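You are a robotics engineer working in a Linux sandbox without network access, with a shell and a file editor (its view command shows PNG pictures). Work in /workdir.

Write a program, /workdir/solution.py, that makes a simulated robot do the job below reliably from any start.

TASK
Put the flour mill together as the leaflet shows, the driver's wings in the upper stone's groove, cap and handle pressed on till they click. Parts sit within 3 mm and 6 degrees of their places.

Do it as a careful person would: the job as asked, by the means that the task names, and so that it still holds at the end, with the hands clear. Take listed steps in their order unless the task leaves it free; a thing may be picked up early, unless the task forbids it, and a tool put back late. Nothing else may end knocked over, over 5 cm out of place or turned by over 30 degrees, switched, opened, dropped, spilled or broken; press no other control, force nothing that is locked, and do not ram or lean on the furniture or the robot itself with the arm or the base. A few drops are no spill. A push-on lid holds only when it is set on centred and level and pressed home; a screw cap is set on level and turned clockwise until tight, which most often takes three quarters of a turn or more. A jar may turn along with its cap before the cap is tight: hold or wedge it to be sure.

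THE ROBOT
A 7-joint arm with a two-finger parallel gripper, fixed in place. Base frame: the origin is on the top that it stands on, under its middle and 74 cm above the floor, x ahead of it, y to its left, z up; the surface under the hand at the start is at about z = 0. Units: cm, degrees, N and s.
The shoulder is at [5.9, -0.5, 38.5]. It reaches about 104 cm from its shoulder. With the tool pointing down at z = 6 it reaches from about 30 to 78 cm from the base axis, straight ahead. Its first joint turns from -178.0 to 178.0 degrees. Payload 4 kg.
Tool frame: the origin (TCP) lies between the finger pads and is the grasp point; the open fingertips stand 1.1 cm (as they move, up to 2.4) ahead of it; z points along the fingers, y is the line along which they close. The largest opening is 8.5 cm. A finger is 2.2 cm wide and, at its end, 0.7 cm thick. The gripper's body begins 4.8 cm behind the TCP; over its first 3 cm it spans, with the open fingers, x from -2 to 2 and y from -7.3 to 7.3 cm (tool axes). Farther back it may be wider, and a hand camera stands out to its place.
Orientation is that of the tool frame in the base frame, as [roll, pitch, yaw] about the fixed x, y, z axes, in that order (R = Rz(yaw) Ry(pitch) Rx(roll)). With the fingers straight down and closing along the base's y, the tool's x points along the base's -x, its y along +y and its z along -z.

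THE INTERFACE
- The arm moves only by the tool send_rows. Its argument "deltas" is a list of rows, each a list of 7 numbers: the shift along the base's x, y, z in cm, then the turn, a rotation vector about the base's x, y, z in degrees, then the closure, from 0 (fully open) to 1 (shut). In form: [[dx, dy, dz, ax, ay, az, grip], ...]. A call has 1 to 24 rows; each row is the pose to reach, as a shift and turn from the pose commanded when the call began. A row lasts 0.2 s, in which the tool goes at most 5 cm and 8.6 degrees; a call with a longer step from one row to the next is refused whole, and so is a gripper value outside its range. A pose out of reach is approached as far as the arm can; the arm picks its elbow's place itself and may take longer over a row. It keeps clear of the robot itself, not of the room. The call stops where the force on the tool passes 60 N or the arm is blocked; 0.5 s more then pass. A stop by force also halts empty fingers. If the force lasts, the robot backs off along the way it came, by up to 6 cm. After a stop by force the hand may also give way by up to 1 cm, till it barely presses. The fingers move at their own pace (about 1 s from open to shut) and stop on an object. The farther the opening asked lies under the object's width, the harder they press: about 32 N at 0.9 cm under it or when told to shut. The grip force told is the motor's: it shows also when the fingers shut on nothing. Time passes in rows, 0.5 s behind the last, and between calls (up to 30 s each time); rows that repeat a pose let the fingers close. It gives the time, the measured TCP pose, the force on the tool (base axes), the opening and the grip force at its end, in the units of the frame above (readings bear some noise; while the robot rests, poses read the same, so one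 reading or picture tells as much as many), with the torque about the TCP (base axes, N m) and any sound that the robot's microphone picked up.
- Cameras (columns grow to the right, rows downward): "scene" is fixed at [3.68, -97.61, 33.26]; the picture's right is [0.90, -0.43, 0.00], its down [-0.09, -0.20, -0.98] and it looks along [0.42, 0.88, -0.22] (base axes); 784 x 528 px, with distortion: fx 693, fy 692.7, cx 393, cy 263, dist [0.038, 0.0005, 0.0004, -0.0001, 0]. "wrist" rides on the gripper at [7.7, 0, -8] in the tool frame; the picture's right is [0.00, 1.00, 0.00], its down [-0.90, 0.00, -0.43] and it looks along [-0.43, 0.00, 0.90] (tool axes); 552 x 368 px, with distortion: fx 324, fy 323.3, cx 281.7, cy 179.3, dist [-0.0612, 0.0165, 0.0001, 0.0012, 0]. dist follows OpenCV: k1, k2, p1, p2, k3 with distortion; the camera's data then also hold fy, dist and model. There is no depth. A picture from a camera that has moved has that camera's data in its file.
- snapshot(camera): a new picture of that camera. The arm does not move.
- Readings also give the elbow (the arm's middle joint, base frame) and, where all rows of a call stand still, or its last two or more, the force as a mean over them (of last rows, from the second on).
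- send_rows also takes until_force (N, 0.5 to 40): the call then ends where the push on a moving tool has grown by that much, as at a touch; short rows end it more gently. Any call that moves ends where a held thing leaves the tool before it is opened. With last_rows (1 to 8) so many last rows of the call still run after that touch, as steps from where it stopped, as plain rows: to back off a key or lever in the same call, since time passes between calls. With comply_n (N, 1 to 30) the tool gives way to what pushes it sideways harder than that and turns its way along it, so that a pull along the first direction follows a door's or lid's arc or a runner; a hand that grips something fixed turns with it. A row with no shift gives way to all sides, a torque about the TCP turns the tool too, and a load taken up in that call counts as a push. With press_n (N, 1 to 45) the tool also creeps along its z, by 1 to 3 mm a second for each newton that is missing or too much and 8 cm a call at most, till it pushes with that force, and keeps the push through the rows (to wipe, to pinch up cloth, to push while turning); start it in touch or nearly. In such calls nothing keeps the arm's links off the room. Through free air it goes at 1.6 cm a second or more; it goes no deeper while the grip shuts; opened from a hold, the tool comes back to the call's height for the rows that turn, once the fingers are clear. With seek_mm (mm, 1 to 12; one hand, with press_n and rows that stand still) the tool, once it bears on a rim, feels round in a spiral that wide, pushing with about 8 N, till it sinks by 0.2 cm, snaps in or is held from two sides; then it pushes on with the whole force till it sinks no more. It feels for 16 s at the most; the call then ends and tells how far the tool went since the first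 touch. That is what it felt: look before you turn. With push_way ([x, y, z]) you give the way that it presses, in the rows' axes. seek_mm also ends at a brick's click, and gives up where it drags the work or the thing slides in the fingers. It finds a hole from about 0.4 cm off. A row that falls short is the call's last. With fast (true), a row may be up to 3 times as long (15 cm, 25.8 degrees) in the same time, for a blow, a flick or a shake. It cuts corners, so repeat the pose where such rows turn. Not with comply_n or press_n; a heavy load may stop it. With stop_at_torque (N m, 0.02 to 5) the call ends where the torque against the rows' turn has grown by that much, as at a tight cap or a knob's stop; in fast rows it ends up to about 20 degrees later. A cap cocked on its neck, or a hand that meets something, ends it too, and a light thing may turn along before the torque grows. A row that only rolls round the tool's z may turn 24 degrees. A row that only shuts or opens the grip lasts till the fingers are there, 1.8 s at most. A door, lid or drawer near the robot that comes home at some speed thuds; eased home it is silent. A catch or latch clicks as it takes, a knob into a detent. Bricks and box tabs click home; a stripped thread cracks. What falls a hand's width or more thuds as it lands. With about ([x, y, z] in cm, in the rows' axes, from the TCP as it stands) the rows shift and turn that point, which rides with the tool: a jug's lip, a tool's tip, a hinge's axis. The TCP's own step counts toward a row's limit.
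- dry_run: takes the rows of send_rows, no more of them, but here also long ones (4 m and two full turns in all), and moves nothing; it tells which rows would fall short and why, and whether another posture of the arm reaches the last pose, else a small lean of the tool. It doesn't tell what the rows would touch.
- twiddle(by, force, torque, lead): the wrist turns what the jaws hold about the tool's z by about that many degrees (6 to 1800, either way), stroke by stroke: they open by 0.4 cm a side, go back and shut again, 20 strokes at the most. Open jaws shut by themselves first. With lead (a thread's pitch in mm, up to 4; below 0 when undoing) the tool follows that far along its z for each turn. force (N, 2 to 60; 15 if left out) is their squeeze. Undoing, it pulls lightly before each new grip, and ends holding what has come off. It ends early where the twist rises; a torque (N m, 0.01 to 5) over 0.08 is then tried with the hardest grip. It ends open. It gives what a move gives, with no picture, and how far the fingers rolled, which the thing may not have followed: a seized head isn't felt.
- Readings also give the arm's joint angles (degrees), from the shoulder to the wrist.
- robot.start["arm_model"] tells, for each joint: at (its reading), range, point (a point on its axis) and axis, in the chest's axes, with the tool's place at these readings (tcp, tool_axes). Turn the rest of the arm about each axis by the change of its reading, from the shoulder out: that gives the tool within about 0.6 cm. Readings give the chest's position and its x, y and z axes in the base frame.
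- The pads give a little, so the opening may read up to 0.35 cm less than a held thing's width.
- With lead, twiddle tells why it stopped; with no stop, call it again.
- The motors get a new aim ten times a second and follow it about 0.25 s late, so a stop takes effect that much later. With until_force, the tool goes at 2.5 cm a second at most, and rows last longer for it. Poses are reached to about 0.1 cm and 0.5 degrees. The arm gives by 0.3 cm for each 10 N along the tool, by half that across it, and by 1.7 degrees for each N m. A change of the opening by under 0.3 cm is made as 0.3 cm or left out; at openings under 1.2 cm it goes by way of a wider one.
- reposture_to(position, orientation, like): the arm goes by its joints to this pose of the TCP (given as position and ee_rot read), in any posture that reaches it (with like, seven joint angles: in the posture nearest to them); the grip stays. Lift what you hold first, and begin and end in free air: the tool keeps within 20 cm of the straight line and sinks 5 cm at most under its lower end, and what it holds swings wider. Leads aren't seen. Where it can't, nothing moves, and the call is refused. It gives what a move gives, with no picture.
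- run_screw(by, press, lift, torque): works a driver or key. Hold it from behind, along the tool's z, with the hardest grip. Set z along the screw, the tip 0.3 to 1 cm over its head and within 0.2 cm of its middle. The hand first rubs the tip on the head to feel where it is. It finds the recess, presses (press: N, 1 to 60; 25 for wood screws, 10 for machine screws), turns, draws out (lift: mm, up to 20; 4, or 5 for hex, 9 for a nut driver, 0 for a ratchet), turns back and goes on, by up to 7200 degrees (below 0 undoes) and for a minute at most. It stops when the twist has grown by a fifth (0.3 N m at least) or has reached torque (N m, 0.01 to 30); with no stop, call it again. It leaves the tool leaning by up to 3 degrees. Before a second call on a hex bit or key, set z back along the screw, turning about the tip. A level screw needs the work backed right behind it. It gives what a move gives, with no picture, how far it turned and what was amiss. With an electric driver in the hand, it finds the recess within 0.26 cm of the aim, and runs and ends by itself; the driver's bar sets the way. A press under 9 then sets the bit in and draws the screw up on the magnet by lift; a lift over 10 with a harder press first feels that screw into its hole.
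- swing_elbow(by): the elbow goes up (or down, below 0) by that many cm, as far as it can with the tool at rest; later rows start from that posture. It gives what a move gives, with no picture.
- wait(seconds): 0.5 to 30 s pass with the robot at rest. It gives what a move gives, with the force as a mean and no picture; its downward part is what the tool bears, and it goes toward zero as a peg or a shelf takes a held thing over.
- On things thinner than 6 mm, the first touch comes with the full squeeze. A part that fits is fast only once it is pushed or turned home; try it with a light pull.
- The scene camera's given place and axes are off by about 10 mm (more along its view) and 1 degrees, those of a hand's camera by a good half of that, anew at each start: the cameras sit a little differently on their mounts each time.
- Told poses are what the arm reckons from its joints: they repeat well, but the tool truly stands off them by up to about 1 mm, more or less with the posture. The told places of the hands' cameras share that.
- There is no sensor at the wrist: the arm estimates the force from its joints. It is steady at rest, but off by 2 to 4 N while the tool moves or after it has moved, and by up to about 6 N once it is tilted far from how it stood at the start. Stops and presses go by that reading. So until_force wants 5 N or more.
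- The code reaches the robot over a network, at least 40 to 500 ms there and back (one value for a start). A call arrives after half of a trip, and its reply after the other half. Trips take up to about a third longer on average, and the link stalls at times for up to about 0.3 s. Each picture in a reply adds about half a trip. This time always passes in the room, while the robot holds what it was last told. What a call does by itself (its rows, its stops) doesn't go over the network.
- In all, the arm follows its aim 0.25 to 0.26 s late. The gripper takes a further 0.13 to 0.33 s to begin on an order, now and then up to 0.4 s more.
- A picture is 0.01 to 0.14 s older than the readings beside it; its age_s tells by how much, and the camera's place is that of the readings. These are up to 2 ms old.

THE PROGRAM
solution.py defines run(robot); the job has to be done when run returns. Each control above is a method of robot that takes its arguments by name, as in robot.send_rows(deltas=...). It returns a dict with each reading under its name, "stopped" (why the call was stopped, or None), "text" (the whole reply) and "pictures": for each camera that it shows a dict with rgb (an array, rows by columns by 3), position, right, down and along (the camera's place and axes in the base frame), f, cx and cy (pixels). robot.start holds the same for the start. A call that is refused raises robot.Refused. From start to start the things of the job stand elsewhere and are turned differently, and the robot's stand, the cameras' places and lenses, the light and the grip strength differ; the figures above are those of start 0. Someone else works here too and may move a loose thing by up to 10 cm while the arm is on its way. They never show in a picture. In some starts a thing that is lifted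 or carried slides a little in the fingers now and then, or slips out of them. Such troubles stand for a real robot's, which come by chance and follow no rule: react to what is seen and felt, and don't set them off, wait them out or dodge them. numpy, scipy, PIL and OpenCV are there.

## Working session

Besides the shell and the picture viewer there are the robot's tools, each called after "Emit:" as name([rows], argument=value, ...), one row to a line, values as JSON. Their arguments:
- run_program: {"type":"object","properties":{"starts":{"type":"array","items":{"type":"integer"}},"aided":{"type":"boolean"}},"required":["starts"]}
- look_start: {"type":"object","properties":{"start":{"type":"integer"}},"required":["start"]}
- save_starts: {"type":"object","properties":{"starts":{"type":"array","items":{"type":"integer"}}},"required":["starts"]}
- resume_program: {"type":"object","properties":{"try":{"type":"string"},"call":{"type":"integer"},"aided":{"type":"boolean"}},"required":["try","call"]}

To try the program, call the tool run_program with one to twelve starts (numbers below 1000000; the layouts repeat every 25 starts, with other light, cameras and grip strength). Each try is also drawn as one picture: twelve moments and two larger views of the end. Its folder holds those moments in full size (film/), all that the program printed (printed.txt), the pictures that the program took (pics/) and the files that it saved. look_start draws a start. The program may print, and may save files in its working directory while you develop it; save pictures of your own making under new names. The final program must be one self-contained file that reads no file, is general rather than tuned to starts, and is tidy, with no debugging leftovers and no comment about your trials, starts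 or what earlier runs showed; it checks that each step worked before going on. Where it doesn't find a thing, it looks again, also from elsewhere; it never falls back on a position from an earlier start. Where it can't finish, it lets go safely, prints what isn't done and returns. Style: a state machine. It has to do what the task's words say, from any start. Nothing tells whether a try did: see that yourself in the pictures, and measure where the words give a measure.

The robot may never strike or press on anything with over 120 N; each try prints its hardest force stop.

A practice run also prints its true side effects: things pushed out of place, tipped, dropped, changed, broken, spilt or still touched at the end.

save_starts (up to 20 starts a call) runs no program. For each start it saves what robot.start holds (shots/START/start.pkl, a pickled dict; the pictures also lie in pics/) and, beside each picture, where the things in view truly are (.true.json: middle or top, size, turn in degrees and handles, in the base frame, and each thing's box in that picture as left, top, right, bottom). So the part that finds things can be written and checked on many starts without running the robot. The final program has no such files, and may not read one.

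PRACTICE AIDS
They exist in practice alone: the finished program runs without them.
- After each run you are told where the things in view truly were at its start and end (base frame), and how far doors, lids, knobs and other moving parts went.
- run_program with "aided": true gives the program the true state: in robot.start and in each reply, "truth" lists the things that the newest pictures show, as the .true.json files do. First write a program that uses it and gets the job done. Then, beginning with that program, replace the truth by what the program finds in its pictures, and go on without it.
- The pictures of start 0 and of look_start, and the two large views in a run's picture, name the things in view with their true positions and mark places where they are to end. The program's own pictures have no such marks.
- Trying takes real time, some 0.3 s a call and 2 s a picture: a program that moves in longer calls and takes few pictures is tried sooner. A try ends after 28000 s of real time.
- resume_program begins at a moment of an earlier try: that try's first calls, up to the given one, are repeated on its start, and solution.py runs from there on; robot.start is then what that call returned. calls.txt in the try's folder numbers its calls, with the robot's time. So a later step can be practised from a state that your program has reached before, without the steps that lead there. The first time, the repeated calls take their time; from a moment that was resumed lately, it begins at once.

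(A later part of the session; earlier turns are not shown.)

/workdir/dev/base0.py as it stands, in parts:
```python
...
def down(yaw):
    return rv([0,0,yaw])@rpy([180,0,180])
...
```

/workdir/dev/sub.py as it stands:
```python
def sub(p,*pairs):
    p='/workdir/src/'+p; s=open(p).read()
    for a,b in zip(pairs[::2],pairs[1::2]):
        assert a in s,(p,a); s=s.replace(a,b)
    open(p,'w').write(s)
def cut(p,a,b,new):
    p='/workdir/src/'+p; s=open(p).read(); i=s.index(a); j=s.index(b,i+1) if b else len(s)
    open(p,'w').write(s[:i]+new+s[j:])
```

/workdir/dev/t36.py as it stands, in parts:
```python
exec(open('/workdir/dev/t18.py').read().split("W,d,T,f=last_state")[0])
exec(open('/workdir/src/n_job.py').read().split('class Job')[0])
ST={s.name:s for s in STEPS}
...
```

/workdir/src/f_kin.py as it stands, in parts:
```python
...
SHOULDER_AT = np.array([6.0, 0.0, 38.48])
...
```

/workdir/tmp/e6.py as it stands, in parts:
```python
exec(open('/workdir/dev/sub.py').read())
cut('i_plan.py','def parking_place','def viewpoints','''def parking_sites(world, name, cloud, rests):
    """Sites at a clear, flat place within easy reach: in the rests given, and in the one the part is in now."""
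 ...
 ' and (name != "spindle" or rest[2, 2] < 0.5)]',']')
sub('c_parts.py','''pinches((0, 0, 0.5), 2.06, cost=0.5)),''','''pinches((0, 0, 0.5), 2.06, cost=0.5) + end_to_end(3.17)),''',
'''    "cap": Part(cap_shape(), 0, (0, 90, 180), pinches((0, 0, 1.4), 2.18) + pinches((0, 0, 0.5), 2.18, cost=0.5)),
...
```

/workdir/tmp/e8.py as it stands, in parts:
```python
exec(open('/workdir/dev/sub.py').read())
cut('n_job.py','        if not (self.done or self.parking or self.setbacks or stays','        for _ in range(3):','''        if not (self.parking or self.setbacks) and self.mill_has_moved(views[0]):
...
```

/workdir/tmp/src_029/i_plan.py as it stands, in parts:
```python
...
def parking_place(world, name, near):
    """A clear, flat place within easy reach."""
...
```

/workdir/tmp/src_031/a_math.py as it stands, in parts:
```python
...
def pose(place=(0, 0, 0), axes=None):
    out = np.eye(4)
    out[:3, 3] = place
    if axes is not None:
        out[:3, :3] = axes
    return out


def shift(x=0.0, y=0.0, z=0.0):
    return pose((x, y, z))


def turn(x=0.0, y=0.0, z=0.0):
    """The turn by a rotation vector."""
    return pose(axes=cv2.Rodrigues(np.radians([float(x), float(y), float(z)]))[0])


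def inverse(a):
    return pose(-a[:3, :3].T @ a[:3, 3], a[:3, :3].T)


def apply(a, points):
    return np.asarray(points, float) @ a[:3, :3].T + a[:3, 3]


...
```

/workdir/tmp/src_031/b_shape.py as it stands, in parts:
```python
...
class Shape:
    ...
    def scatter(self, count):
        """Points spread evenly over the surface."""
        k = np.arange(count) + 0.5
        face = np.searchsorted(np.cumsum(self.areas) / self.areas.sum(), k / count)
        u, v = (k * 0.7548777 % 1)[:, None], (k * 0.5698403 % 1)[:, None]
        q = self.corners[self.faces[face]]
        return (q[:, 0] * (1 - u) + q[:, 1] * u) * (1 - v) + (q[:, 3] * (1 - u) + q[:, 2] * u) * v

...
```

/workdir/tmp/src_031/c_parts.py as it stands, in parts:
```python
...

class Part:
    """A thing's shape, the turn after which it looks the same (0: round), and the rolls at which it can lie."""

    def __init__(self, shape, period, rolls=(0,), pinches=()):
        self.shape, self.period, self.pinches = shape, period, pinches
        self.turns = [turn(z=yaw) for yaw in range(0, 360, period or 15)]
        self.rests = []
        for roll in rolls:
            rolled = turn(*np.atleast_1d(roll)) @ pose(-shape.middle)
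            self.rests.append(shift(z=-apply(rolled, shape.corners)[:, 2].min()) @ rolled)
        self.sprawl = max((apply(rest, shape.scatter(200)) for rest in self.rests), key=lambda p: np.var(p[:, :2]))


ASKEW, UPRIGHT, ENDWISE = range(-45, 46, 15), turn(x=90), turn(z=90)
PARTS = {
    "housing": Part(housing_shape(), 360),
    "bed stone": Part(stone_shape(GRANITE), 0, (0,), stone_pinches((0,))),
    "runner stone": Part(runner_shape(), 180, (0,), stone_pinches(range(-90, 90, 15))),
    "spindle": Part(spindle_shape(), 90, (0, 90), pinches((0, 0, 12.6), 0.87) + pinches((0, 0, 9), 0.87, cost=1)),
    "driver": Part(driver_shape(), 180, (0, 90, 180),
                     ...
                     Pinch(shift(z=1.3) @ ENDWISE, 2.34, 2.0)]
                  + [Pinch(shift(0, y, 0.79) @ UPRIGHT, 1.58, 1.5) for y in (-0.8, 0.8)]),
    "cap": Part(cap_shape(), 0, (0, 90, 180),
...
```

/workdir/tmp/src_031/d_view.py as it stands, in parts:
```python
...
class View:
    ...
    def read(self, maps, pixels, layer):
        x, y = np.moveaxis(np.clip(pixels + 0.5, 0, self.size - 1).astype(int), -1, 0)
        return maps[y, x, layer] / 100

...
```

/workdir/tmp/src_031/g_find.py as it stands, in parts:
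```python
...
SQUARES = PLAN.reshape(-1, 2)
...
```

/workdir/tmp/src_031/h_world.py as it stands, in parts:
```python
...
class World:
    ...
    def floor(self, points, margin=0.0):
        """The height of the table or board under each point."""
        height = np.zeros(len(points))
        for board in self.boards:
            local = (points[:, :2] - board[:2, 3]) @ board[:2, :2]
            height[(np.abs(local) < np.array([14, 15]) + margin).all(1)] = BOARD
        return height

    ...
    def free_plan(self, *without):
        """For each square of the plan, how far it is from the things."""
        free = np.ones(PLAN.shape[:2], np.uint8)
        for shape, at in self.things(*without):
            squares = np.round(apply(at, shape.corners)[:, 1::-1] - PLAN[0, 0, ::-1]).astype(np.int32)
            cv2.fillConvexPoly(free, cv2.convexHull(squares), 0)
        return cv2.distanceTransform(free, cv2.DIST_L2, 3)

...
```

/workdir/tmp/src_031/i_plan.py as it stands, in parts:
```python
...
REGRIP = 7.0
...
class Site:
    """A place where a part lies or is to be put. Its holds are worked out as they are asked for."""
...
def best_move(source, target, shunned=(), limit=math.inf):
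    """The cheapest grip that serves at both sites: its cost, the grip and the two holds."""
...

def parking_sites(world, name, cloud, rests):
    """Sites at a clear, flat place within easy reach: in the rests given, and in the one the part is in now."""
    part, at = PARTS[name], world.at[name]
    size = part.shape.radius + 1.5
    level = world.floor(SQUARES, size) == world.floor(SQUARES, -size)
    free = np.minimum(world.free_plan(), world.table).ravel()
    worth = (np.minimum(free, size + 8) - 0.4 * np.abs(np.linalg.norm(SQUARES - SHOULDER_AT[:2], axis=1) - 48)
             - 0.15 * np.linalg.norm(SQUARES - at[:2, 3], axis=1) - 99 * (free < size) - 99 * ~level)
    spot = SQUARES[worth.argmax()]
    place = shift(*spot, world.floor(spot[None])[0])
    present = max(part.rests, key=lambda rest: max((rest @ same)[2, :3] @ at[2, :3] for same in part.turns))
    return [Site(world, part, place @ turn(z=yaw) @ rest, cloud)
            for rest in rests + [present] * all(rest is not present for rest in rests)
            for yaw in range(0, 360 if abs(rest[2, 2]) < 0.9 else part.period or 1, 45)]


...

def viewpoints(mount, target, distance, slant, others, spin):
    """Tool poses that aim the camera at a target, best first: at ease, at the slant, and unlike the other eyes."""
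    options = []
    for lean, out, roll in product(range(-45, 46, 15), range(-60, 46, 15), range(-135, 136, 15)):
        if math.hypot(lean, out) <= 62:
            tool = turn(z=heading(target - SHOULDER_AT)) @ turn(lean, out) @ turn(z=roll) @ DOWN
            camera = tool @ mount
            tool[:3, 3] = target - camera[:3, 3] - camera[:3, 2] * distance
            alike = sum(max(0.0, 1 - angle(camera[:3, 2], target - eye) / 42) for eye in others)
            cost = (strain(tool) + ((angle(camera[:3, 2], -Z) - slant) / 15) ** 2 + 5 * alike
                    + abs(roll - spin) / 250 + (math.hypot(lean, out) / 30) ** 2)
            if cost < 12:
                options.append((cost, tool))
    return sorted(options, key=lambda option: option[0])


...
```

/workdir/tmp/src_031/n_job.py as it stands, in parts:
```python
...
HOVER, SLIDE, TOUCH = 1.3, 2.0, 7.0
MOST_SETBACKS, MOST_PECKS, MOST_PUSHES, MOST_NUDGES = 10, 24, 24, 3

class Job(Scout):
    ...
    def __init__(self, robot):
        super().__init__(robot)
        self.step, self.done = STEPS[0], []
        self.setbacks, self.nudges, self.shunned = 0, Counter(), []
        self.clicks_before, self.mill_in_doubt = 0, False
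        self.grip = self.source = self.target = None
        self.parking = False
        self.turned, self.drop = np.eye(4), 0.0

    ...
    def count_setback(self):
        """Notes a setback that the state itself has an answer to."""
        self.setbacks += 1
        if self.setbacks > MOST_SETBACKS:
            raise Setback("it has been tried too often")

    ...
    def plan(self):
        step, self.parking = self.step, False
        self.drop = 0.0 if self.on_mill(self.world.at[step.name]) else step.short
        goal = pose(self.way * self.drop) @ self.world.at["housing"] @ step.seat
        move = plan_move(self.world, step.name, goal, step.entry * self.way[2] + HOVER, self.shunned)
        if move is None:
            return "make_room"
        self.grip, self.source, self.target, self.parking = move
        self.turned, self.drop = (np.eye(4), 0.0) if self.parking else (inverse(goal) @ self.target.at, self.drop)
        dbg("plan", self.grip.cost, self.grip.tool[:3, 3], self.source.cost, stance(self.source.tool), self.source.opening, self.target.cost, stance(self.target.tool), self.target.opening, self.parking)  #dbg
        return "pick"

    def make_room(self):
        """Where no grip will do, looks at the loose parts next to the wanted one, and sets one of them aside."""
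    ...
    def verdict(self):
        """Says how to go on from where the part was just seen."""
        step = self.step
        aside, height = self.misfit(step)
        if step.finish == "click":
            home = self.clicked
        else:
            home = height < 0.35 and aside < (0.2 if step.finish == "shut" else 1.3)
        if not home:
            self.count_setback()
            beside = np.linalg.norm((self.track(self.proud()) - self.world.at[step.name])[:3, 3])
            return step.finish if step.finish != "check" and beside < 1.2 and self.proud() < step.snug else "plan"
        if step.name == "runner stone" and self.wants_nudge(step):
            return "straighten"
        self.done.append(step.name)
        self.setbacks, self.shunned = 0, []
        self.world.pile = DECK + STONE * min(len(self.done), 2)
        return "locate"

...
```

```bash
cd /workdir && cut -c1-210 runs/032_start0/log.txt | grep -v '^go' | sed 's/ F=\[[^]]*\] w=8.52//'
```

```text
  [1]  3x[0.0,0.0,8.0,0.0,0.0,0.0,0.0] p=[45.54,14.41,37.99] q=[-13,24,-48,90,18,74,143]  
  [2]  24x[9.83,-13.23,-0.87,22.92,-24.39,-81.41,0.0] p=[55.45,1.18,37.04] q=[-21,11,-26,111,13,29,84]  
  [3]  5x[0.58,-1.24,-0.07,2.67,-2.33,-5.69,0.0] p=[56.02,-0.04,37.0] q=[-20,11,-24,113,13,25,78]  
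  [4] reposture_to position=[56.0,0.0,37.0] orientation=[147.0,0.0,90.0] like=[0.0,9.21,0.0,113.65,170.0,-24.14,-90.0] p=[56.03,-0.01,37.03] q=[12,9,14,114,173,-25,-84]  
flip True [11.9, 9.1, 13.8, 113.7, 173.3, -24.7, -83.5]
  [5]  21x[-1.12,10.41,-7.03,0.2,46.41,-21.2,0.0] p=[54.85,10.44,29.95] q=[28,44,33,68,161,-89,-107]  
travel True [27.9, 43.9, 32.7, 67.7, 160.9, -88.6, -107.0]
  [6]  15x[-0.09,-2.23,0.0,-2.12,-3.84,-51.33,0.0] p=[54.78,8.19,29.97] q=[30,41,45,77,148,-84,-144]  
  [7] swing_elbow by=2.6 p=[54.78,8.17,29.99] q=[15,37,18,77,164,-78,-157]  
  [8]  15x[-0.19,-2.2,0.0,2.73,3.48,-51.33,0.0] p=[54.59,5.97,29.97] q=[34,44,65,87,129,-86,-175]  
  [9] swing_elbow by=6.04 p=[54.61,5.96,29.99] q=[34,44,65,87,129,-86,-175]  ['out of reach,approached as far as the arm can: row 1']
travel True [33.6, 44.3, 65.3, 86.7, 129.1, -86.5, -175.4]
  [10]  12x[-2.65,0.9,0.0,-5.12,-0.82,-37.17,0.0] p=[53.18,6.38,29.89] q=[42,72,111,94,103,-117,-175]  ['out of reach,approached as far as the arm can: row 7 (row 7: joint 6,7 at its en
travel False [42.0, 71.9, 110.7, 94.4, 102.6, -117.2, -175.2]
!! untangle [42.0, 71.9, 110.7, 94.4, 102.6, -117.2, -175.2]
  [11]  3x[0.0,0.0,7.11,0.0,0.0,0.0,0.0] until_force=20 p=[53.07,6.27,31.06] q=[42,71,111,94,104,-117,-175]  ['out of reach,approached as far as the arm can: row 1 (row 1: joint 6,7 at
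  [12]  8x[2.49,0.33,5.94,-6.78,-30.83,-3.2,0.0] p=[55.53,6.61,37.02] q=[61,63,119,115,96,-91,-169]  
  [13] swing_elbow by=22.93 p=[55.54,6.61,37.03] q=[70,40,101,115,110,-59,-175]  ['out of reach,approached as far as the arm can: row 1']
  [14] reposture_to position=[55.56,6.6,37.0] orientation=[-150.98,-16.45,-55.37] like=[7.59,9.21,0.0,113.65,-0.0,24.14,-58.67] p=[55.55,6.65,37.03] q=[8,9,0,113,1,24,-60]  
after [7.6, 9.3, -0.1, 113.4, 1.0, 24.5, -59.7] False False
  [15]  12x[0.45,-6.65,-0.03,22.82,1.29,-41.98,0.0] p=[56.04,-0.09,36.98] q=[9,9,11,114,-6,24,-94]  
  [16] reposture_to position=[56.0,0.0,37.0] orientation=[-147.4,5.43,-98.41] like=[0.0,9.21,0.0,113.65,-170.0,-24.14,80.0] p=[56.01,0.03,37.02] q=[-12,10,-14,113,-172,-24,73]  
flip True [-12.1, 9.8, -14.0, 113.4, -172.4, -24.0, 72.8]
  [17]  24x[1.95,-30.03,-7.02,-2.81,33.12,9.81,0.0] p=[57.96,-29.99,29.97] q=[-43,48,-31,59,-157,-79,107]  
  [18] swing_elbow by=1.72 p=[57.98,-30.04,29.98] q=[-36,46,-12,59,-171,-77,115]  
travel True [-35.6, 45.5, -12.4, 58.7, -171.1, -76.8, 114.9]
!! untangle [-35.6, 45.5, -12.4, 58.7, -171.1, -76.8, 114.9]
  [19]  3x[0.0,0.0,7.0,0.0,0.0,0.0,0.0] until_force=20 p=[57.94,-30.05,36.97] q=[-40,45,-25,49,-163,-89,111]  
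  [20]  8x[-8.66,5.0,0.0,-16.5,-28.58,0.0,0.0] p=[49.23,-24.99,36.96] q=[-69,14,-47,112,-151,-28,94]  
  [21] reposture_to position=[49.3,-25.0,37.0] orientation=[-150.65,-15.8,-94.16] like=[-30.0,9.21,0.0,113.65,-0.0,24.14,-60.0] p=[49.31,-25.06,37.02] q=[-28,9,3,114,-3,24,-57]  
after [-27.8, 9.2, 3.1, 113.7, -2.7, 24.1, -57.1] False False
  [22]  15x[3.69,7.92,-0.01,-26.82,12.33,54.41,0.0] p=[52.94,-17.09,37.03] q=[-30,10,-11,114,5,24,-11]  
  [23]  15x[2.25,8.44,-0.01,-28.52,7.55,54.42,0.0] p=[55.21,-8.65,36.94] q=[-35,11,-29,113,16,24,32]  
  [24]  15x[0.75,8.7,-0.01,-29.37,2.56,54.44,0.0] p=[56.03,0.09,36.91] q=[-37,14,-44,113,27,26,76]  
  [25] reposture_to position=[56.0,0.0,37.0] orientation=[147.4,5.43,98.41] like=[0.0,9.21,0.0,113.65,170.0,-24.14,-80.0] p=[55.99,-0.0,37.03] q=[11,9,13,114,173,-24,-73]  
flip True [11.2, 9.1, 13.2, 113.9, 173.2, -24.5, -73.4]
  [26]  18x[-5.36,16.24,-3.52,13.56,18.22,-16.77,0.0] p=[50.63,16.29,33.49] q=[36,16,21,105,171,-44,-111]  
  [27]  18x[-10.16,12.68,-3.52,-2.89,16.28,-19.9,0.0] p=[40.47,28.94,29.97] q=[66,28,38,96,161,-63,-142]  
travel True [65.5, 27.9, 38.0, 95.9, 161.1, -62.8, -142.0]
!! untangle [65.5, 27.9, 38.0, 95.9, 161.1, -62.8, -142.0]
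  [28]  3x[0.0,0.0,7.0,0.0,0.0,0.0,0.0] until_force=20 p=[40.46,28.94,37.04] q=[68,24,42,88,163,-74,-144]  
  [29]  9x[6.49,-0.25,0.0,20.1,-26.19,-4.86,0.0] p=[46.94,28.61,36.89] q=[72,10,43,115,159,-26,-139]  
  [30] reposture_to position=[46.96,28.68,37.0] orientation=[167.48,-30.78,58.46] like=[35.0,9.21,0.0,113.65,0.0,24.14,20.0] p=[46.95,28.65,37.0] q=[31,9,-4,114,2,24,18]  
after [31.2, 9.2, -4.2, 113.9, 2.4, 23.6, 17.8] False False
  [31]  14x[6.72,-3.31,-2.5,4.68,21.78,-39.6,0.0] p=[53.68,25.41,34.47] q=[34,23,10,91,-6,50,-11]  
  [32]  14x[6.47,-4.55,-2.5,-1.87,16.92,-42.62,0.0] p=[60.21,20.75,31.97] q=[30,41,19,64,-13,77,-43]  
  [33] reposture_to position=[60.15,20.79,32.0] orientation=[180.0,0.0,-31.0] like=[175.0,-68.0,95.0,56.0,69.0,98.0,-83.0] p=[60.18,20.8,31.95] q=[170,-63,94,64,64,98,-86]  
wind True [170.5, -63.1, 94.4, 64.3, 63.8, 97.9, -86.5]
now [170.5, -63.1, 94.4, 64.3, 63.8, 97.9, -86.5] True
!! untangle [170.5, -63.1, 94.4, 64.3, 63.8, 97.9, -86.5]
  [34]  2x[0.0,0.0,5.05,0.0,0.0,0.0,0.0] until_force=20 p=[60.12,20.86,37.11] q=[173,-60,94,58,62,103,-83]  
  [35]  8x[-7.5,-2.88,0.0,12.0,-30.91,0.04,0.0] p=[52.64,17.85,37.11] q=[141,-50,76,116,79,68,-118]  
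  [36] swing_elbow by=14.23 p=[52.63,17.89,37.04] q=[150,-13,124,115,28,26,-75]  
  [37] reposture_to position=[52.68,17.92,37.0] orientation=[-152.93,-19.64,-35.67] like=[21.0,9.21,0.0,113.65,0.0,24.14,-51.9] p=[52.63,17.92,36.97] q=[22,9,1,114,0,24,-52]  
after [21.5, 9.3, 0.7, 113.5, -0.3, 24.5, -51.5] False False
```

```bash
cd /workdir && python - <<'EOF'
exec(open('dev/sub.py').read())
cut('c_parts.py','class Part:','ASKEW, UPRIGHT','''class Part:
    """A thing's shape, the turn after which it looks the same (0: round), the rolls at which it can lie,
    the places to hold it by, and the rolls from which it tips back onto its foot."""

    def __init__(self, shape, period, rolls=(0,), pinches=(), leans=()):
        self.shape, self.period, self.pinches = shape, period, pinches
        self.turns = [turn(z=yaw) for yaw in range(0, 360, period or 15)]
        self.rests, self.leans = [self.lying(roll) for roll in rolls], [self.lying(roll) for roll in leans]
        self.sprawl = max((apply(rest, shape.scatter(200)) for rest in self.rests), key=lambda p: np.var(p[:, :2]))

    def lying(self, roll):
        rolled = turn(*np.atleast_1d(roll)) @ pose(-self.shape.middle)
        return shift(z=-apply(rolled, self.shape.corners)[:, 2].min()) @ rolled


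''')
sub('c_parts.py','''1.58, 1.5) for y in (-0.8, 0.8)]),''','''1.58, 1.5) for y in (-0.8, 0.8)], (48, -48)),''')
cut('i_plan.py','def parking_sites','def viewpoints','''def parking_place(world, name, without):
    """A clear, flat place within easy reach for a part to be set down."""
    size, arms = PARTS[name].shape.radius + 1.5, SQUARES - SHOULDER_AT[:2]
    level = world.floor(SQUARES, size) == world.floor(SQUARES, -size)
    free = np.minimum(world.free_plan(*without), world.table).ravel()
    awkward = (0.4 * np.abs(np.linalg.norm(arms, axis=1) - 48)
               + 0.3 * np.maximum(np.abs(np.degrees(np.arctan2(arms[:, 1], arms[:, 0]))) - 55, 0))
    worth = (np.minimum(free, size + 8) - awkward - 0.15 * np.linalg.norm(SQUARES - world.at[name][:2, 3], axis=1)
             - 99 * (free < size) - 99 * ~level)
    spot = SQUARES[worth.argmax()]
    return shift(*spot, world.floor(spot[None])[0])


def parking_sites(world, name, place, cloud, rests):
    """Sites at a place: in the rests given, and in the one that the part is in now."""
    part, at = PARTS[name], world.at[name]
    present = max(part.rests, key=lambda rest: max((rest @ same)[2, :3] @ at[2, :3] for same in part.turns))
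    return [Site(world, part, place @ turn(z=yaw) @ rest, cloud)
            for rest in rests + [present] * all(rest is not present for rest in rests)
            for yaw in range(0, 360 if abs(rest[2, 2]) < 0.9 else part.period or 1, 45)]


def regrip_stops(world, name, target, cloud):
    """Sites where a part can be set down on its way, each with the cost of going on from there to the target."""
    part, place = PARTS[name], parking_place(world, name, [name])
    steady = [rest for rest in part.rests[:3] if rest[2, 2] > -0.5]
    stops = [stop for stop in parking_sites(world, name, place, cloud, steady)
             if name != "spindle" or stop.at[2, 2] < 0.5]
    onward = [best_move(stop, target)[0] + REGRIP for stop in stops]
    for k, lean in product(range(len(stops)), part.leans):
        if stops[k].at[2, 2] > 0.9:
            stops.append(Site(world, part, stops[k].at @ inverse(part.rests[0]) @ lean, cloud))
            onward.append(onward[k])
    for k in 2 * [k for k, cost in enumerate(onward) if cost > 2 * REGRIP + 4]:
        for j in np.argsort(onward)[:24]:
            after = onward[j] + REGRIP
            if after < onward[k]:
                onward[k] = best_move(stops[k], stops[j], (), onward[k] - after)[0] + after
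    return sorted(zip(onward, stops), key=score_of)


def plan_move(world, name, seat, rise, shunned):
    """The next move of a part toward its seat, by way of regrips if need be: grip, holds, and if it parks."""
    part, cloud = PARTS[name], world.cloud(name)
    source, target = Site(world, part, world.at[name], cloud), Site(world, part, seat, cloud, rise)
    cost, *move = best_move(source, target, shunned)
    parks = False
    if cost > REGRIP + 4:
        for onward, stop in regrip_stops(world, name, target, cloud):
            if onward < cost:
                first, *option = best_move(source, stop, shunned, cost - onward)
                if option[0] is not None:
                    cost, move, parks = first + onward, option, True
    return None if math.isinf(cost) else (*move, parks)


def plan_aside(world, name):
    """A move that takes a part out of the way, in the form that plan_move gives."""
    cloud = world.cloud(name)
    source = Site(world, PARTS[name], world.at[name], cloud)
    stops = parking_sites(world, name, parking_place(world, name, []), cloud, [])
    cost, *move = min((best_move(source, stop) for stop in stops), key=score_of)
    return None if math.isinf(cost) else (*move, True)


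''')
sub('n_job.py','''        self.setbacks, self.nudges, self.shunned = 0, Counter(), []
''','''        self.setbacks, self.shunned = 0, []
        self.nudges, self.parks = Counter(), Counter()
''','''        self.grip, self.source, self.target, self.parking = move
        self.turned, self.drop = (np''','''        self.grip, self.source, self.target, self.parking = move
        self.parks[step.name] += self.parking
        if self.parking and self.parks[step.name] > MOST_PARKS:
            self.shunned.append(self.grip)
            self.count_setback()
        self.turned, self.drop = (np''','MOST_SETBACKS, MOST_PECKS, MOST_PUSHES, MOST_NUDGES = 10, 24, 24, 3','MOST_SETBACKS, MOST_PECKS, MOST_PUSHES, MOST_NUDGES, MOST_PARKS = 12, 24, 24, 3, 4')
EOF
cat dev/lib.py | head -20; python dev/t36.py 031_start1:548:crank 031_start1:573:crank 031_start1:610:crank 031_start1:645:crank
```

```text
import glob,pickle,os,sys,json,time
for _f in sorted(glob.glob('/workdir/src/[a-m]_*.py')): exec(compile(open(_f).read(),_f,'exec'))
exec(open('/workdir/dev/rec.py').read()); VERBOSE=True
from mont import grid,lab,z as zoom
NOM=pose([7.68,0.01,-8.1],turn(y=-25.5)[:3,:3]@np.array([[0,-1,0],[1,0,0],[0,0,1.]]))
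def tool_of(r): return pose(r['position'],Rotation.from_euler('xyz',r['ee_rot'],degrees=True).as_matrix())
def campose(c): return pose(c['position'],np.c_[c['right'],c['down'],c['along']])
TN={'housing':'flour mill housing','bed stone':'bed stone','runner stone':'runner stone','hoop':'wooden hoop','hopper':'hopper','driver':'winged driver','bar':'bearing bar','crank':'mill crank','cap':'spindle cap','handle':'crank handle','spring':'short spring','spindle':'spindle','drawer':'flour drawer','leaflet':'flour mill leaflet','board1':'hopper board','board2':'millstone board'}
SURVEY=[0,1,2,3,4,6,7,8,9,11]
def load(run):
    out=[];T={}
    for f in sorted(glob.glob(f'/workdir/runs/{run}/s0*.pkl')):
        d=pickle.load(open(f,'rb')); d['file']=os.path.basename(f)[:-4]; out.append(d)
        for t in d.get('truth') or []: T[t['name']]=t
    return out,T
SHAPES={k:p.shape for k,p in PARTS.items()}
HAND=hand_shape(8.52)
def mkviews(D,mount):
    vs=[]
    for d in D:
031_start1:548:crank [89.9  1.2  0.9] 94 [89.9, 1.2, 1.0] 90
   [g4.7 w1.58 s2.8 t5.0 tilt 27->50 part 48 17s] [g5.2 w0.78 s1.1 t0.5 tilt 28->20 part 0 0s] 
031_start1:573:crank [85.8 -5.4  1. ] 89 [85.7, -5.2, 1.0] 90
   [g4.7 w1.58 s0.2 t3.5 tilt 18->46 part 48 16s] [g5.2 w0.78 s1.1 t0.5 tilt 28->20 part 0 0s] 
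031_start1:610:crank [ 36. -40.   2.] 91 [36.0, -39.9, 2.0] 90
   [g3.5 w1.58 s0.0 t2.8 tilt 3->42 part 48 16s] [g5.2 w0.78 s1.3 t0.5 tilt 28->20 part 0 0s] 
031_start1:645:crank [ 18.7 -47.    0.8] 106 [18.9, -46.8, 1.0] 90
   [g3.5 w1.58 s0.3 t2.8 tilt 17->42 part 48 14s] [g5.2 w0.78 s1.4 t0.5 tilt 28->20 part 0 0s] 
```

```bash
cd /workdir && for s in 7 4; do echo "--- $s"; awk '/== plan runner/{f=1} /== plan spindle/{f=0} f' runs/031_start$s/log.txt | grep -v '^go\|\[time\|snap\|wait sec\|^== [acri]' | grep -v '^  \[.*w=8.52' | sed 's/  */ /g; s/\[ /[/g; s/ \]/]/g; s/ q=\[[^]]*\]//' | cut -c1-165 | head -48; done
```

```text
--- 7
== plan runner stone
plan 3.5 [-3.31 0.14 3.85] 0.42 [0.44 80.17 4.59 8.49 -18.39 -147.49] 5.53 0.6 [9.16 49.03 12.27 -8.4 28.79 16.3] 5.53 False
== pick runner stone
 [137] 9x[2.34,1.34,-3.91,26.62,-4.15,-6.7,0.0] p=[85.94,0.79,9.57] F=[-0.7,1.2,0.6] w=8.48 
 [138] 3x[0.0,0.0,0.0,0.0,0.0,0.0,0.35] p=[85.94,0.82,9.57] F=[-0.7,1.0,0.7] w=5.47 ['mean force: [-0.73,1.05,0.61]']
before pick [0.48] [0.01 0.03 -0. 0.02 -0. -0.2]
 [141] 2x[0.1,-0.04,-1.98,0.03,-0.1,-0.28,0.35] until_force=12 p=[86.15,0.81,7.62] F=[-0.4,1.7,0.8] w=5.47 
 [142] 11x[0.08,-0.12,-3.0,0.0,0.0,0.0,0.35] until_force=9 p=[86.16,0.73,4.6] F=[0.4,1.4,0.7] w=5.47 
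 [143] 3x[0.0,0.0,0.0,0.0,0.0,0.0,1.0] p=[86.16,0.79,4.73] F=[-1.4,2.6,3.1] w=3.28 ['mean force: [-0.53,1.77,1.65]']
gripped 3.28 3.53 [0.09 -0.12 0.12]
 [144] 10x[-0.15,0.24,5.99,0.0,0.0,0.0,1.0] p=[86.12,0.8,7.15] F=[0.2,1.3,-0.1] w=0.0 stopped in row 5: the held thing left the tool; the commanded pose is now the m
!! setback pick it is not in the fingers
 [145] 3x[0.0,0.0,0.0,0.0,0.0,0.0,0.49] p=[86.1,0.78,7.15] F=[0.3,1.1,-0.1] w=4.28 ['mean force: [0.24,1.26,-0.09]']
 [146] 8x[-0.15,0.24,5.99,0.0,0.0,0.0,0.49] until_force=15 p=[85.99,1.04,13.16] F=[-0.4,2.3,1.0] w=4.28 
== locate runner stone
measure runner stone 0.56 at [89.39 -2.71 1.86] yaw 139.5 tilt 9.6 ERR [0.09 -0.01 -0.04] y-0.5 t-0
== plan runner stone
plan 3.5 [-3.31 0.14 3.85] 0.51 [-0.09 81.27 4.58 10.24 -18.03 -144.84] 5.53 0.6 [9.16 49.03 12.27 -8.4 28.79 16.3] 5.53 False
== pick runner stone
 [164] 3x[0.0,0.0,0.0,0.0,0.0,0.0,0.35] p=[87.13,-0.07,9.6] F=[-0.4,1.3,-0.6] w=5.53 ['mean force: [-0.4,1.37,-0.57]']
before pick [0.47] [0. 0.03 0. 0.02 -0.04 -0.14]
 [167] 3x[0.06,0.02,-2.01,0.12,-0.19,-0.17,0.35] until_force=12 p=[87.17,-0.05,7.58] F=[-0.5,1.9,0.5] w=5.53 
 [168] 10x[0.06,-0.08,-3.0,0.0,0.0,0.0,0.35] until_force=9 p=[87.24,-0.12,4.55] F=[0.0,2.2,-0.2] w=5.53 
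 [169] 3x[0.0,0.0,0.0,0.0,0.0,0.0,1.0] p=[87.35,-0.04,4.76] F=[-1.3,4.0,2.0] w=3.25 ['mean force: [-0.64,2.91,0.84]']
gripped 3.25 3.53 [0.14 0.01 0.14]
 [170] 10x[-0.12,0.17,6.0,0.0,0.0,0.0,1.0] p=[87.24,-0.04,7.15] F=[0.8,1.3,-0.4] w=0.0 stopped in row 5: the held thing left the tool; the commanded pose is now the 
!! setback pick it is not in the fingers
 [171] 3x[0.0,0.0,0.0,0.0,0.0,0.0,0.49] p=[87.24,-0.06,7.12] F=[0.9,1.2,-0.2] w=4.35 ['mean force: [0.84,1.24,-0.27]']
 [172] 8x[-0.12,0.18,6.0,0.0,0.0,0.0,0.49] until_force=15 p=[87.18,0.08,13.25] F=[0.7,1.9,0.0] w=4.35 
== locate runner stone
measure runner stone 0.54 at [90.4 -3.23 1.79] yaw 143.5 tilt 8.7 ERR [0.1 -0.03 -0.11] y-0.5 t-0
== plan runner stone
plan 3.5 [-3.35 0.12 3.82] 0.56 [-0.6 82.08 4.54 15.95 -20.95 -140.51] 5.48 0.83 [9.14 49.07 12.24 -9.81 33.59 16.32] 5.48 False
== pick runner stone
 [189] 3x[0.0,0.0,0.0,0.0,0.0,0.0,0.36] p=[87.96,-0.85,9.53] F=[0.6,3.0,0.4] w=5.53 ['mean force: [0.51,3.05,0.47]']
before pick [0.47] [0.01 0.07 -0. 0.01 -0.02 -0.13]
 [192] 2x[0.05,0.06,-1.96,0.13,0.02,-0.21,0.36] until_force=12 p=[88.04,-0.8,7.54] F=[0.7,2.1,0.5] w=5.53 
 [193] 10x[0.03,-0.04,-3.0,0.0,0.0,0.0,0.36] until_force=9 p=[88.06,-0.78,4.54] F=[0.4,2.3,0.1] w=5.53 
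 [194] 3x[0.0,0.0,0.0,0.0,0.0,0.0,1.0] p=[88.16,-0.8,4.77] F=[-1.2,3.1,2.6] w=3.25 ['mean force: [-0.49,2.77,1.09]']
gripped 3.25 3.48 [0.14 0.07 0.19]
 [195] 10x[-0.06,0.08,6.0,0.0,0.0,0.0,1.0] p=[88.02,-0.79,7.56] F=[0.9,1.3,-1.4] w=0.0 stopped in row 6: the held thing left the tool; the commanded pose is now the 
!! setback pick it is not in the fingers
 [196] 3x[0.0,0.0,0.0,0.0,0.0,0.0,0.5] p=[88.04,-0.78,7.56] F=[0.3,1.1,-0.5] w=4.32 ['mean force: [0.06,1.14,-0.66]']
 [197] 8x[-0.06,0.08,6.0,0.0,0.0,0.0,0.5] until_force=15 p=[88.01,-0.69,13.58] F=[-1.0,1.5,0.6] w=4.32 
== locate runner stone
measure runner stone 0.57 at [92.17 -3.36 1.71] yaw 154.6 tilt 7.1 ERR [0.07 0.04 0.01] y-0.4 t-1
== plan runner stone
plan 3.5 [0.75 3.26 3.82] 0.83 [-3.89 84.56 4.83 -17.28 -28.15 160.72] 5.48 0.82 [13.63 50.76 12.25 31.25 15.79 -63.17] 5.48 False
--- 4
== plan runner stone
plan 3.5 [-0.9 3.27 3.71] 0.9 [-9.64 89.14 4.71 -7.89 -35.57 -9.2] 5.44 1.28 [-35.54 67.66 3.71 -42.14 -15.79 -69.46] 5.44 True
== pick runner stone
 [131] 13x[2.32,-2.21,-1.01,-20.18,10.84,39.77,0.0] p=[91.62,-12.32,10.72] F=[1.1,0.8,1.2] w=8.51 
 [132] 13x[2.26,-2.32,-1.01,-22.5,8.67,39.08,0.0] p=[93.86,-14.7,9.72] F=[-0.5,2.9,-1.0] w=8.51 
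 [133] 3x[0.0,0.0,0.0,0.0,0.0,0.0,0.36] p=[93.86,-14.68,9.71] F=[-0.4,2.9,-0.9] w=5.4 ['mean force: [-0.42,2.86,-0.87]']
before pick [0.42] [-0.09 -0.05 0.01 -0.01 -0. -0.26]
 [136] 3x[-0.15,-0.09,-2.02,-0.08,-0.05,-0.15,0.36] until_force=12 p=[93.69,-14.78,7.65] F=[0.6,2.1,0.1] w=5.4 
 [137] 10x[-0.03,-0.1,-3.0,0.0,0.0,0.0,0.36] until_force=9 p=[93.7,-14.82,4.62] F=[0.5,0.9,0.6] w=5.4 
 [138] 3x[0.0,0.0,0.0,0.0,0.0,0.0,1.0] p=[93.74,-14.87,4.74] F=[2.2,0.7,1.7] w=3.31 ['mean force: [1.18,0.74,1.0]']
gripped 3.31 3.44 [0.04 0.08 0.06]
 [139] 10x[0.07,0.19,6.0,0.0,0.0,0.0,1.0] p=[93.8,-14.67,10.89] F=[0.3,3.9,-3.0] w=3.31 
 [140] 2x[0.0,0.0,2.31,0.0,0.0,-0.0,1.0] p=[93.5,-14.7,12.04] F=[0.3,2.2,-3.3] w=3.31 
 [141] 24x[-30.25,-23.53,0.0,-5.86,-4.72,-79.21,1.0] p=[63.53,-38.16,13.01] F=[1.1,1.0,-5.7] w=3.31 
 [142] 5x[-2.52,-0.95,0.0,-1.91,-0.58,-5.75,1.0] p=[61.03,-39.1,12.99] F=[-0.4,1.3,-4.1] w=3.31 
 [143] swing_elbow by=3.9 p=[60.82,-39.04,12.8] F=[-0.2,1.2,-4.0] w=3.31 
 [144] 4x[0.0,0.0,-6.0,-0.0,-0.0,0.0,1.0] p=[61.0,-39.14,6.93] F=[0.3,-0.7,-3.8] w=3.31 
held 0.34 [0.03 0.1 -0.04 0.95 0.31 1.49] at [63.92 -40.83 4.35] yaw 46.6 tilt 0.9 ERR [0.02 -0.03 0.05] y0.6 t-0
 [147] 4x[0.05,-0.07,-1.99,-0.86,-0.38,-1.53,1.0] p=[61.02,-39.25,4.94] F=[-0.4,1.0,-5.4] w=3.31 
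held 0.44 [0.03 0.06 0.02 -1.39 0.54 0.12] at [63.94 -41. 2.39] yaw 45.1 tilt 1.7 ERR [0.04 -0. 0.09] y0.1 t1
 [150] 2x[-0.0,-0.08,-0.58,1.51,-0.55,-0.14,1.0] until_force=7.0 p=[61.03,-39.27,4.4] F=[0.1,0.6,-6.3] w=3.31 
 [151] 12x[0.0,0.0,-1.7,-0.0,0.0,0.0,1.0] until_force=7.0 p=[61.03,-39.29,3.73] F=[0.7,0.3,-3.9] w=3.31 stopped in row 9: the force on the tool changed by as much as
 descend False -0.01 [0. 0. 0. 0. 0. 0.] [0.7 0.3 -3.9] 0
 [152] 3x[0.0,0.0,0.0,0.0,0.0,0.0,0.36] p=[61.03,-39.29,3.74] F=[0.0,-0.4,-1.8] w=5.47 ['mean force: [0.12,-0.25,-2.14]']
 [153] 7x[-0.07,0.02,5.0,0.0,0.0,0.0,0.36] p=[60.93,-39.32,8.75] F=[0.0,0.6,-1.0] w=5.47 
 [154] 3x[0.0,0.0,0.0,0.0,0.0,0.0,0.0] p=[60.94,-39.31,8.74] F=[-0.2,0.5,-1.1] w=8.51 ['mean force: [-0.17,0.49,-1.12]']
== locate runner stone
 [155] 11x[2.4,-3.43,4.07,42.28,-13.39,-3.09,0.0] p=[63.35,-42.73,12.8] F=[-0.5,1.0,-0.8] w=8.51 
 [158] 12x[0.75,1.11,0.0,0.05,0.07,50.02,0.0] p=[64.11,-41.55,12.78] F=[-0.7,1.6,-1.0] w=8.51 
 [159] 12x[0.73,1.12,0.0,0.04,0.04,50.02,0.0] p=[64.84,-40.5,12.79] F=[0.9,1.5,-0.4] w=8.51 
 [160] 12x[0.71,1.13,0.0,0.04,0.01,50.02,0.0] p=[65.55,-39.35,12.84] F=[-1.7,1.2,-0.9] w=8.51 
 [163] 14x[-3.94,2.36,-0.66,-12.84,-8.26,44.65,0.0] p=[61.6,-36.99,12.09] F=[-0.2,-0.3,-1.4] w=8.51 
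 [164] swing_elbow by=2.8 p=[61.64,-36.96,12.18] F=[-0.8,0.9,-0.9] w=8.51 
measure runner stone 0.53 at [64.07 -41.06 1.21] yaw 44.8 tilt 0.0 ERR [0.07 -0.06 0.11] y-0.2 t0
== plan runner stone
plan 0.6 [0. 3.21 2.85] 0.27 [-34.79 67.96 2.96 -0. 0. -100.38] 4.88 0.27 [6.37 47.99 11.28 -0. -0.03 -53.75] 4.88 False
== pick runner stone
 [167] 14x[0.03,-0.44,-1.04,12.07,-4.33,-53.61,0.0] p=[61.66,-37.44,11.12] F=[0.7,2.0,-1.4] w=8.51 
 [168] 14x[0.03,-0.45,-1.04,9.21,-2.36,-54.3,0.0] p=[61.64,-37.9,9.98] F=[0.0,1.9,-1.9] w=8.51 
 [169] 14x[0.02,-0.45,-1.04,6.33,-0.34,-54.76,0.0] p=[61.67,-38.36,8.99] F=[0.1,1.2,0.2] w=8.51 
 [170] 14x[0.02,-0.45,-1.04,3.47,1.72,-54.99,0.0] p=[61.72,-38.81,7.95] F=[-0.3,0.9,-3.2] w=8.51 
 [171] swing_elbow by=1.97 p=[61.73,-38.83,7.98] F=[-0.7,0.8,-1.8] w=8.51 
 [172] 3x[0.0,0.0,0.0,0.0,0.0,0.0,0.43] p=[61.73,-38.83,7.98] F=[-0.7,0.9,-1.9] w=4.91 ['mean force: [-0.7,0.83,-1.91]']
before pick [0.42] [0. 0.07 0. -0.01 -0.04 0.08]
 [175] 3x[0.05,0.11,-2.01,0.11,-0.09,0.04,0.43] until_force=12 p=[61.73,-38.65,5.98] F=[-1.5,1.3,-2.5] w=4.91 
 [176] 10x[-0.0,0.0,-3.0,0.0,0.0,0.0,0.43] until_force=9 p=[61.75,-38.7,2.97] F=[-1.8,1.9,-3.0] w=4.91 
 [177] 3x[0.0,0.0,0.0,0.0,0.0,0.0,1.0] p=[61.74,-38.69,2.97] F=[-2.4,2.0,-1.4] w=3.56 ['mean force: [-2.06,1.68,-2.62]']
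gripped 3.56 3.58 [-0.04 -0.06 0.01]
```

```bash
cd /workdir && for s in 3 4 7 8 9 12; do echo "--- $s"; awk '/== plan (bed|runner)/{f=1} /== plan spindle/{f=0} f' runs/031_start$s/log.txt | grep '^plan\|^gripped\|^!!\|^held\|^measure' | sed 's/  */ /g; s/\[ /[/g; s/ \]/]/g; s/ q=\[[^]]*\]//' | sed 's/^held \([0-9.]*\).*ERR/held \1/; s/^measure .* stone/measure/' | cut -c1-125 | tail -n +5; done
```

```text
--- 3
measure 0.58 at [87.58 -21.2 2.18] yaw 87.2 tilt 11.4 ERR [0.08 -0.1 0.08] y0.2 t-1
plan 3.5 [-1.78 2.84 3.82] 0.77 [-16.39 82.41 5.02 -12.5 -20.06 149.25] 5.48 0.83 [9.79 50.34 12.26 6.02 34.44 -9.91] 5.48 Fa
gripped 3.4 3.48 [-0.01 0.08 -0.01]
held 0.28 [-0.13 0.1 -0.03] y0.8 t-3
held 0.38 [-0.12 0.06 -0.06] y1.4 t-3
measure spindle 0.48 at [23.38 17.39 8.72] yaw 135.4 tilt 0.1 ERR [-0.02 -0.01 -0.08] y-2.6 t0
--- 4
measure 0.55 at [95.37 -12.08 1.89] yaw 130.0 tilt 8.8 ERR [0.07 0.02 -0.01] y1.0 t-0
plan 3.5 [-0.9 3.27 3.71] 0.9 [-9.64 89.14 4.71 -7.89 -35.57 -9.2] 5.44 1.28 [-35.54 67.66 3.71 -42.14 -15.79 -69.46] 5.44 Tr
gripped 3.31 3.44 [0.04 0.08 0.06]
held 0.34 [0.02 -0.03 0.05] y0.6 t-0
held 0.44 [0.04 -0. 0.09] y0.1 t1
measure 0.53 at [64.07 -41.06 1.21] yaw 44.8 tilt 0.0 ERR [0.07 -0.06 0.11] y-0.2 t0
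plan 0.6 [0. 3.21 2.85] 0.27 [-34.79 67.96 2.96 -0. 0. -100.38] 4.88 0.27 [6.37 47.99 11.28 -0. -0.03 -53.75] 4.88 False
gripped 3.56 3.58 [-0.04 -0.06 0.01]
!! setback carry stopped on the way: stopped in row 2: the held thing left the tool; the commanded pose is now the measured o
measure 0.52 at [62.49 -38.95 1.24] yaw 27.9 tilt 0.0 ERR [0.09 -0.05 0.14] y-0.1 t0
plan 0.6 [0. 3.21 2.85] 0.27 [-33.29 65.79 2.99 -0. 0. -118.85] 4.88 0.27 [6.37 47.99 11.28 -0. -0.03 -53.75] 4.88 False
gripped 3.56 3.58 [-0.09 -0.07 -0.01]
!! setback carry stopped on the way: stopped in row 2: the held thing left the tool; the commanded pose is now the measured o
measure 0.52 at [62.2 -37.96 1.17] yaw 28.8 tilt 0.0 ERR [0.1 -0.06 0.07] y0.8 t0
plan 0.6 [0. 3.21 2.85] 0.27 [-32.74 64.98 2.92 -0. -0. -118.42] 4.88 0.27 [6.37 47.99 11.28 -0. -0.03 -53.75] 4.88 False
gripped 3.56 3.58 [-0.03 -0.06 0.02]
!! setback carry stopped on the way: stopped in row 5: the held thing left the tool; the commanded pose is now the measured o
measure 0.53 at [61.69 -36.98 1.17] yaw 29.3 tilt 0.0 ERR [0.09 0.02 0.07] y0.3 t0
plan 0.6 [0. 3.21 2.85] 0.27 [-34.78 69.72 2.92 -0. -0. 64.12] 4.88 0.27 [6.37 47.99 11.28 -0. -0.03 -53.75] 4.88 False
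gripped 3.56 3.58 [0.02 0.06 0.03]
held 0.35 [-0.08 0.06 0.13] y0.5 t0
held 0.47 [-0.06 0.06 0.13] y0.6 t0
measure spindle 0.47 at [26.54 21.53 8.7] yaw -141.0 tilt 0.3 ERR [0.04 -0.07 -0.1] y-6.0 t0
--- 7
measure 0.56 at [88.18 -2.09 1.92] yaw 137.3 tilt 10.3 ERR [0.08 0.01 -0.08] y-0.7 t-1
plan 3.5 [-3.31 0.14 3.85] 0.42 [0.44 80.17 4.59 8.49 -18.39 -147.49] 5.53 0.6 [9.16 49.03 12.27 -8.4 28.79 16.3] 5.53 False
gripped 3.28 3.53 [0.09 -0.12 0.12]
!! setback pick it is not in the fingers
measure 0.56 at [89.39 -2.71 1.86] yaw 139.5 tilt 9.6 ERR [0.09 -0.01 -0.04] y-0.5 t-0
plan 3.5 [-3.31 0.14 3.85] 0.51 [-0.09 81.27 4.58 10.24 -18.03 -144.84] 5.53 0.6 [9.16 49.03 12.27 -8.4 28.79 16.3] 5.53 Fals
gripped 3.25 3.53 [0.14 0.01 0.14]
!! setback pick it is not in the fingers
measure 0.54 at [90.4 -3.23 1.79] yaw 143.5 tilt 8.7 ERR [0.1 -0.03 -0.11] y-0.5 t-0
plan 3.5 [-3.35 0.12 3.82] 0.56 [-0.6 82.08 4.54 15.95 -20.95 -140.51] 5.48 0.83 [9.14 49.07 12.24 -9.81 33.59 16.32] 5.48 Fa
gripped 3.25 3.48 [0.14 0.07 0.19]
!! setback pick it is not in the fingers
measure 0.57 at [92.17 -3.36 1.71] yaw 154.6 tilt 7.1 ERR [0.07 0.04 0.01] y-0.4 t-1
plan 3.5 [0.75 3.26 3.82] 0.83 [-3.89 84.56 4.83 -17.28 -28.15 160.72] 5.48 0.82 [13.63 50.76 12.25 31.25 15.79 -63.17] 5.48 
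gripped 3.4 3.48 [-0.02 0.08 0.]
held 0.28 [-0.06 0.09 0.13] y-2.2 t-4
held 0.35 [-0.08 0.08 0.18] y-1.8 t-5
held 0.3 [-0.06 0.17 0.17] y-2.5 t-4
plan 0.6 [0. 3.21 2.85] 0.27 [14.44 50.54 11.26 -0.34 0.1 118.32] 4.88
gripped 3.55 3.58 [-0.04 0.01 0.02]
held 0.37 [0.04 0.07 0.11] y-0.4 t0
measure spindle 0.48 at [23. 25.06 8.75] yaw -136.5 tilt 0.1 ERR [-0. -0.04 -0.05] y-1.5 t0
--- 8
measure 0.54 at [90.45 -9.68 2.13] yaw 135.4 tilt 0.0 ERR [0.05 0.02 0.03] y-0.6 t0
plan 3.5 [0.72 3.23 3.85] 0.59 [-8. 82.47 4.87 -17.9 -24.07 143.36] 5.53 0.59 [9.26 54.77 12.27 23.67 18.43 -52.06] 5.53 Fals
gripped 3.28 3.53 [0.16 0.04 0.1]
held 0.25 [-0.37 0.49 0.51] y-4.1 t-9 ***
held 0.27 [-0.43 0.47 0.5] y-5.2 t-9 ***
plan 0.6 [0. 3.21 2.85] 0.27 [4.76 49.58 11.31 -0.01 -0.25 -47.3] 4.88
gripped 3.53 3.58 [-0.1 -0.07 0.1]
held 0.28 [0.1 0.06 0.05] y-0.8 t0
measure spindle 0.48 at [26.55 21.7 8.73] yaw 132.6 tilt 0.1 ERR [0.05 0.1 -0.07] y-2.4 t0
--- 9
measure 0.48 at [92.56 -8.8 2.02] yaw 29.6 tilt 9.5 ERR [0.16 0.1 0.12] y0.6 t0
plan 3.5 [0.94 3.24 3.78] 0.6 [-3.74 86.44 4.93 3.62 -30.68 2.04] 5.45 1.28 [13.25 48.65 12.21 -39.86 -3.32 -85.29] 5.45 Fals
gripped 3.26 3.45 [0.07 0.05 0.08]
held 0.29 [0.14 0.02 -0.04] y-1.9 t-2
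held 0.5 [0.06 -0.03 -0.12] y-1.8 t-3
plan 0.6 [0. 3.21 2.85] 0.27 [14.23 47.91 11.37 0.29 0.08 -53.24] 4.88
gripped 3.55 3.58 [0.09 0.02 0.05]
held 0.35 [0.11 0.03 0.15] y-0.6 t0
measure spindle 0.4 at [23.05 25.13 8.76] yaw 135.3 tilt 0.4 ERR [0.05 0.03 -0.04] y0.3 t0
--- 12
measure 0.51 at [88.55 -14.16 2.01] yaw 115.8 tilt 10.8 ERR [-0.05 -0.06 0.11] y0.8 t1
plan 3.5 [-0.12 3.35 3.82] 0.66 [-11.39 81.57 4.87 -15.27 -18.85 142.67] 5.48 0.83 [10.12 48.86 12.26 23.03 26.35 -41.15] 5.4
gripped 3.23 3.48 [0.07 -0.02 0.05]
held 0.21 [-0.3 0.12 0.55] y-2.7 t-5 ***
held 0.26 [-0.31 0.14 0.55] y-2.4 t-5 ***
plan 0.6 [0. 3.21 2.85] 0.27 [4.87 43.94 11.31 0.03 -0.25 -48.24] 4.88
gripped 3.57 3.58 [-0.07 0.09 0.04]
held 0.41 [-0.05 0.12 0.08] y1.5 t0
measure spindle 0.45 at [22.92 25.12 8.77] yaw 135.9 tilt 0.3 ERR [-0.08 0.02 -0.03] y0.9 t0
```

```bash
cd /workdir && L=$(grep -n "fingers met" runs/031_start3/log.txt | head -1 | cut -d: -f1); sed -n "$((L-22)),$((L+45))p" runs/031_start3/log.txt | grep -v '\[time\|snap\|wait sec\|^go' | grep -v '^  \[.*w=8.5' | sed 's/  */ /g; s/\[ /[/g; s/ \]/]/g; s/ q=\[[^]]*\]//' | cut -c1-200; ls runs/031_start3/o*pick* | head -8
```

```text
measure driver 0.67 at [46.24 17.09 2.21] yaw -17.7 tilt 0.0 ERR [0.04 -0.01 0.01] y0.3 t0
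== plan driver
plan 2.0 [-0.6 0. 3.74] 0.51 [22.5 44.17 4.75 12.92 15.26 -40.25] 4.36 1.72 [6.74 48.78 13.59 -15.72 -12.38 128.08] 4.36 False
== pick driver
 [244] 3x[0.0,0.0,0.0,0.0,0.0,0.0,0.49] p=[46.87,16.82,9.77] F=[-0.1,0.7,1.8] w=4.39 ['mean force: [-0.05,0.58,1.75]']
before pick [0.56] [-0.06 -0.01 0.02 0.01 -0.02 -0.1]
 [247] 2x[-0.06,-0.04,-1.98,-0.08,0.16,-0.09,0.49] until_force=12 p=[46.78,16.82,7.76] F=[0.8,-1.8,1.5] w=4.39 
 [248] 10x[0.0,0.0,-3.0,0.0,0.0,0.0,0.49] until_force=9 p=[46.83,16.86,5.61] F=[-0.1,-0.6,0.5] w=4.39 stopped in row 10: the force on the tool changed by as much as was asked; the commanded pose now l
!! setback pick the fingers met something
== recover driver
 [249] 3x[0.0,0.0,0.0,0.0,0.0,0.0,0.48] p=[46.8,16.76,5.58] F=[-0.3,-0.3,-0.3] w=4.39 ['mean force: [-0.28,-0.39,-0.16]']
 [250] 8x[0.0,0.0,6.0,0.0,0.0,0.0,0.48] until_force=15 p=[46.8,16.83,11.62] F=[-1.0,-0.1,-0.1] w=4.39 
== locate driver
measure driver 0.27 at [46.47 20.57 2.83] yaw 142.5 tilt 113.8 ERR [-0.23 -0.23 0.63] y-19.5 t114 ***
seek driver 0.56 at [46.78 20.78 2.22] yaw 162.0 tilt 0.4 ERR [0.08 -0.02 0.02] y0.0 t0
runs/031_start3/o0101_pick_0.jpg
runs/031_start3/o0147_pick_0.jpg
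runs/031_start3/o0193_pick_0.jpg
runs/031_start3/o0246_pick_0.jpg
runs/031_start3/o0293_pick_0.jpg
runs/031_start3/o0344_pick_0.jpg
runs/031_start3/o0392_pick_0.jpg
runs/031_start3/o0481_pick_0.jpg
```

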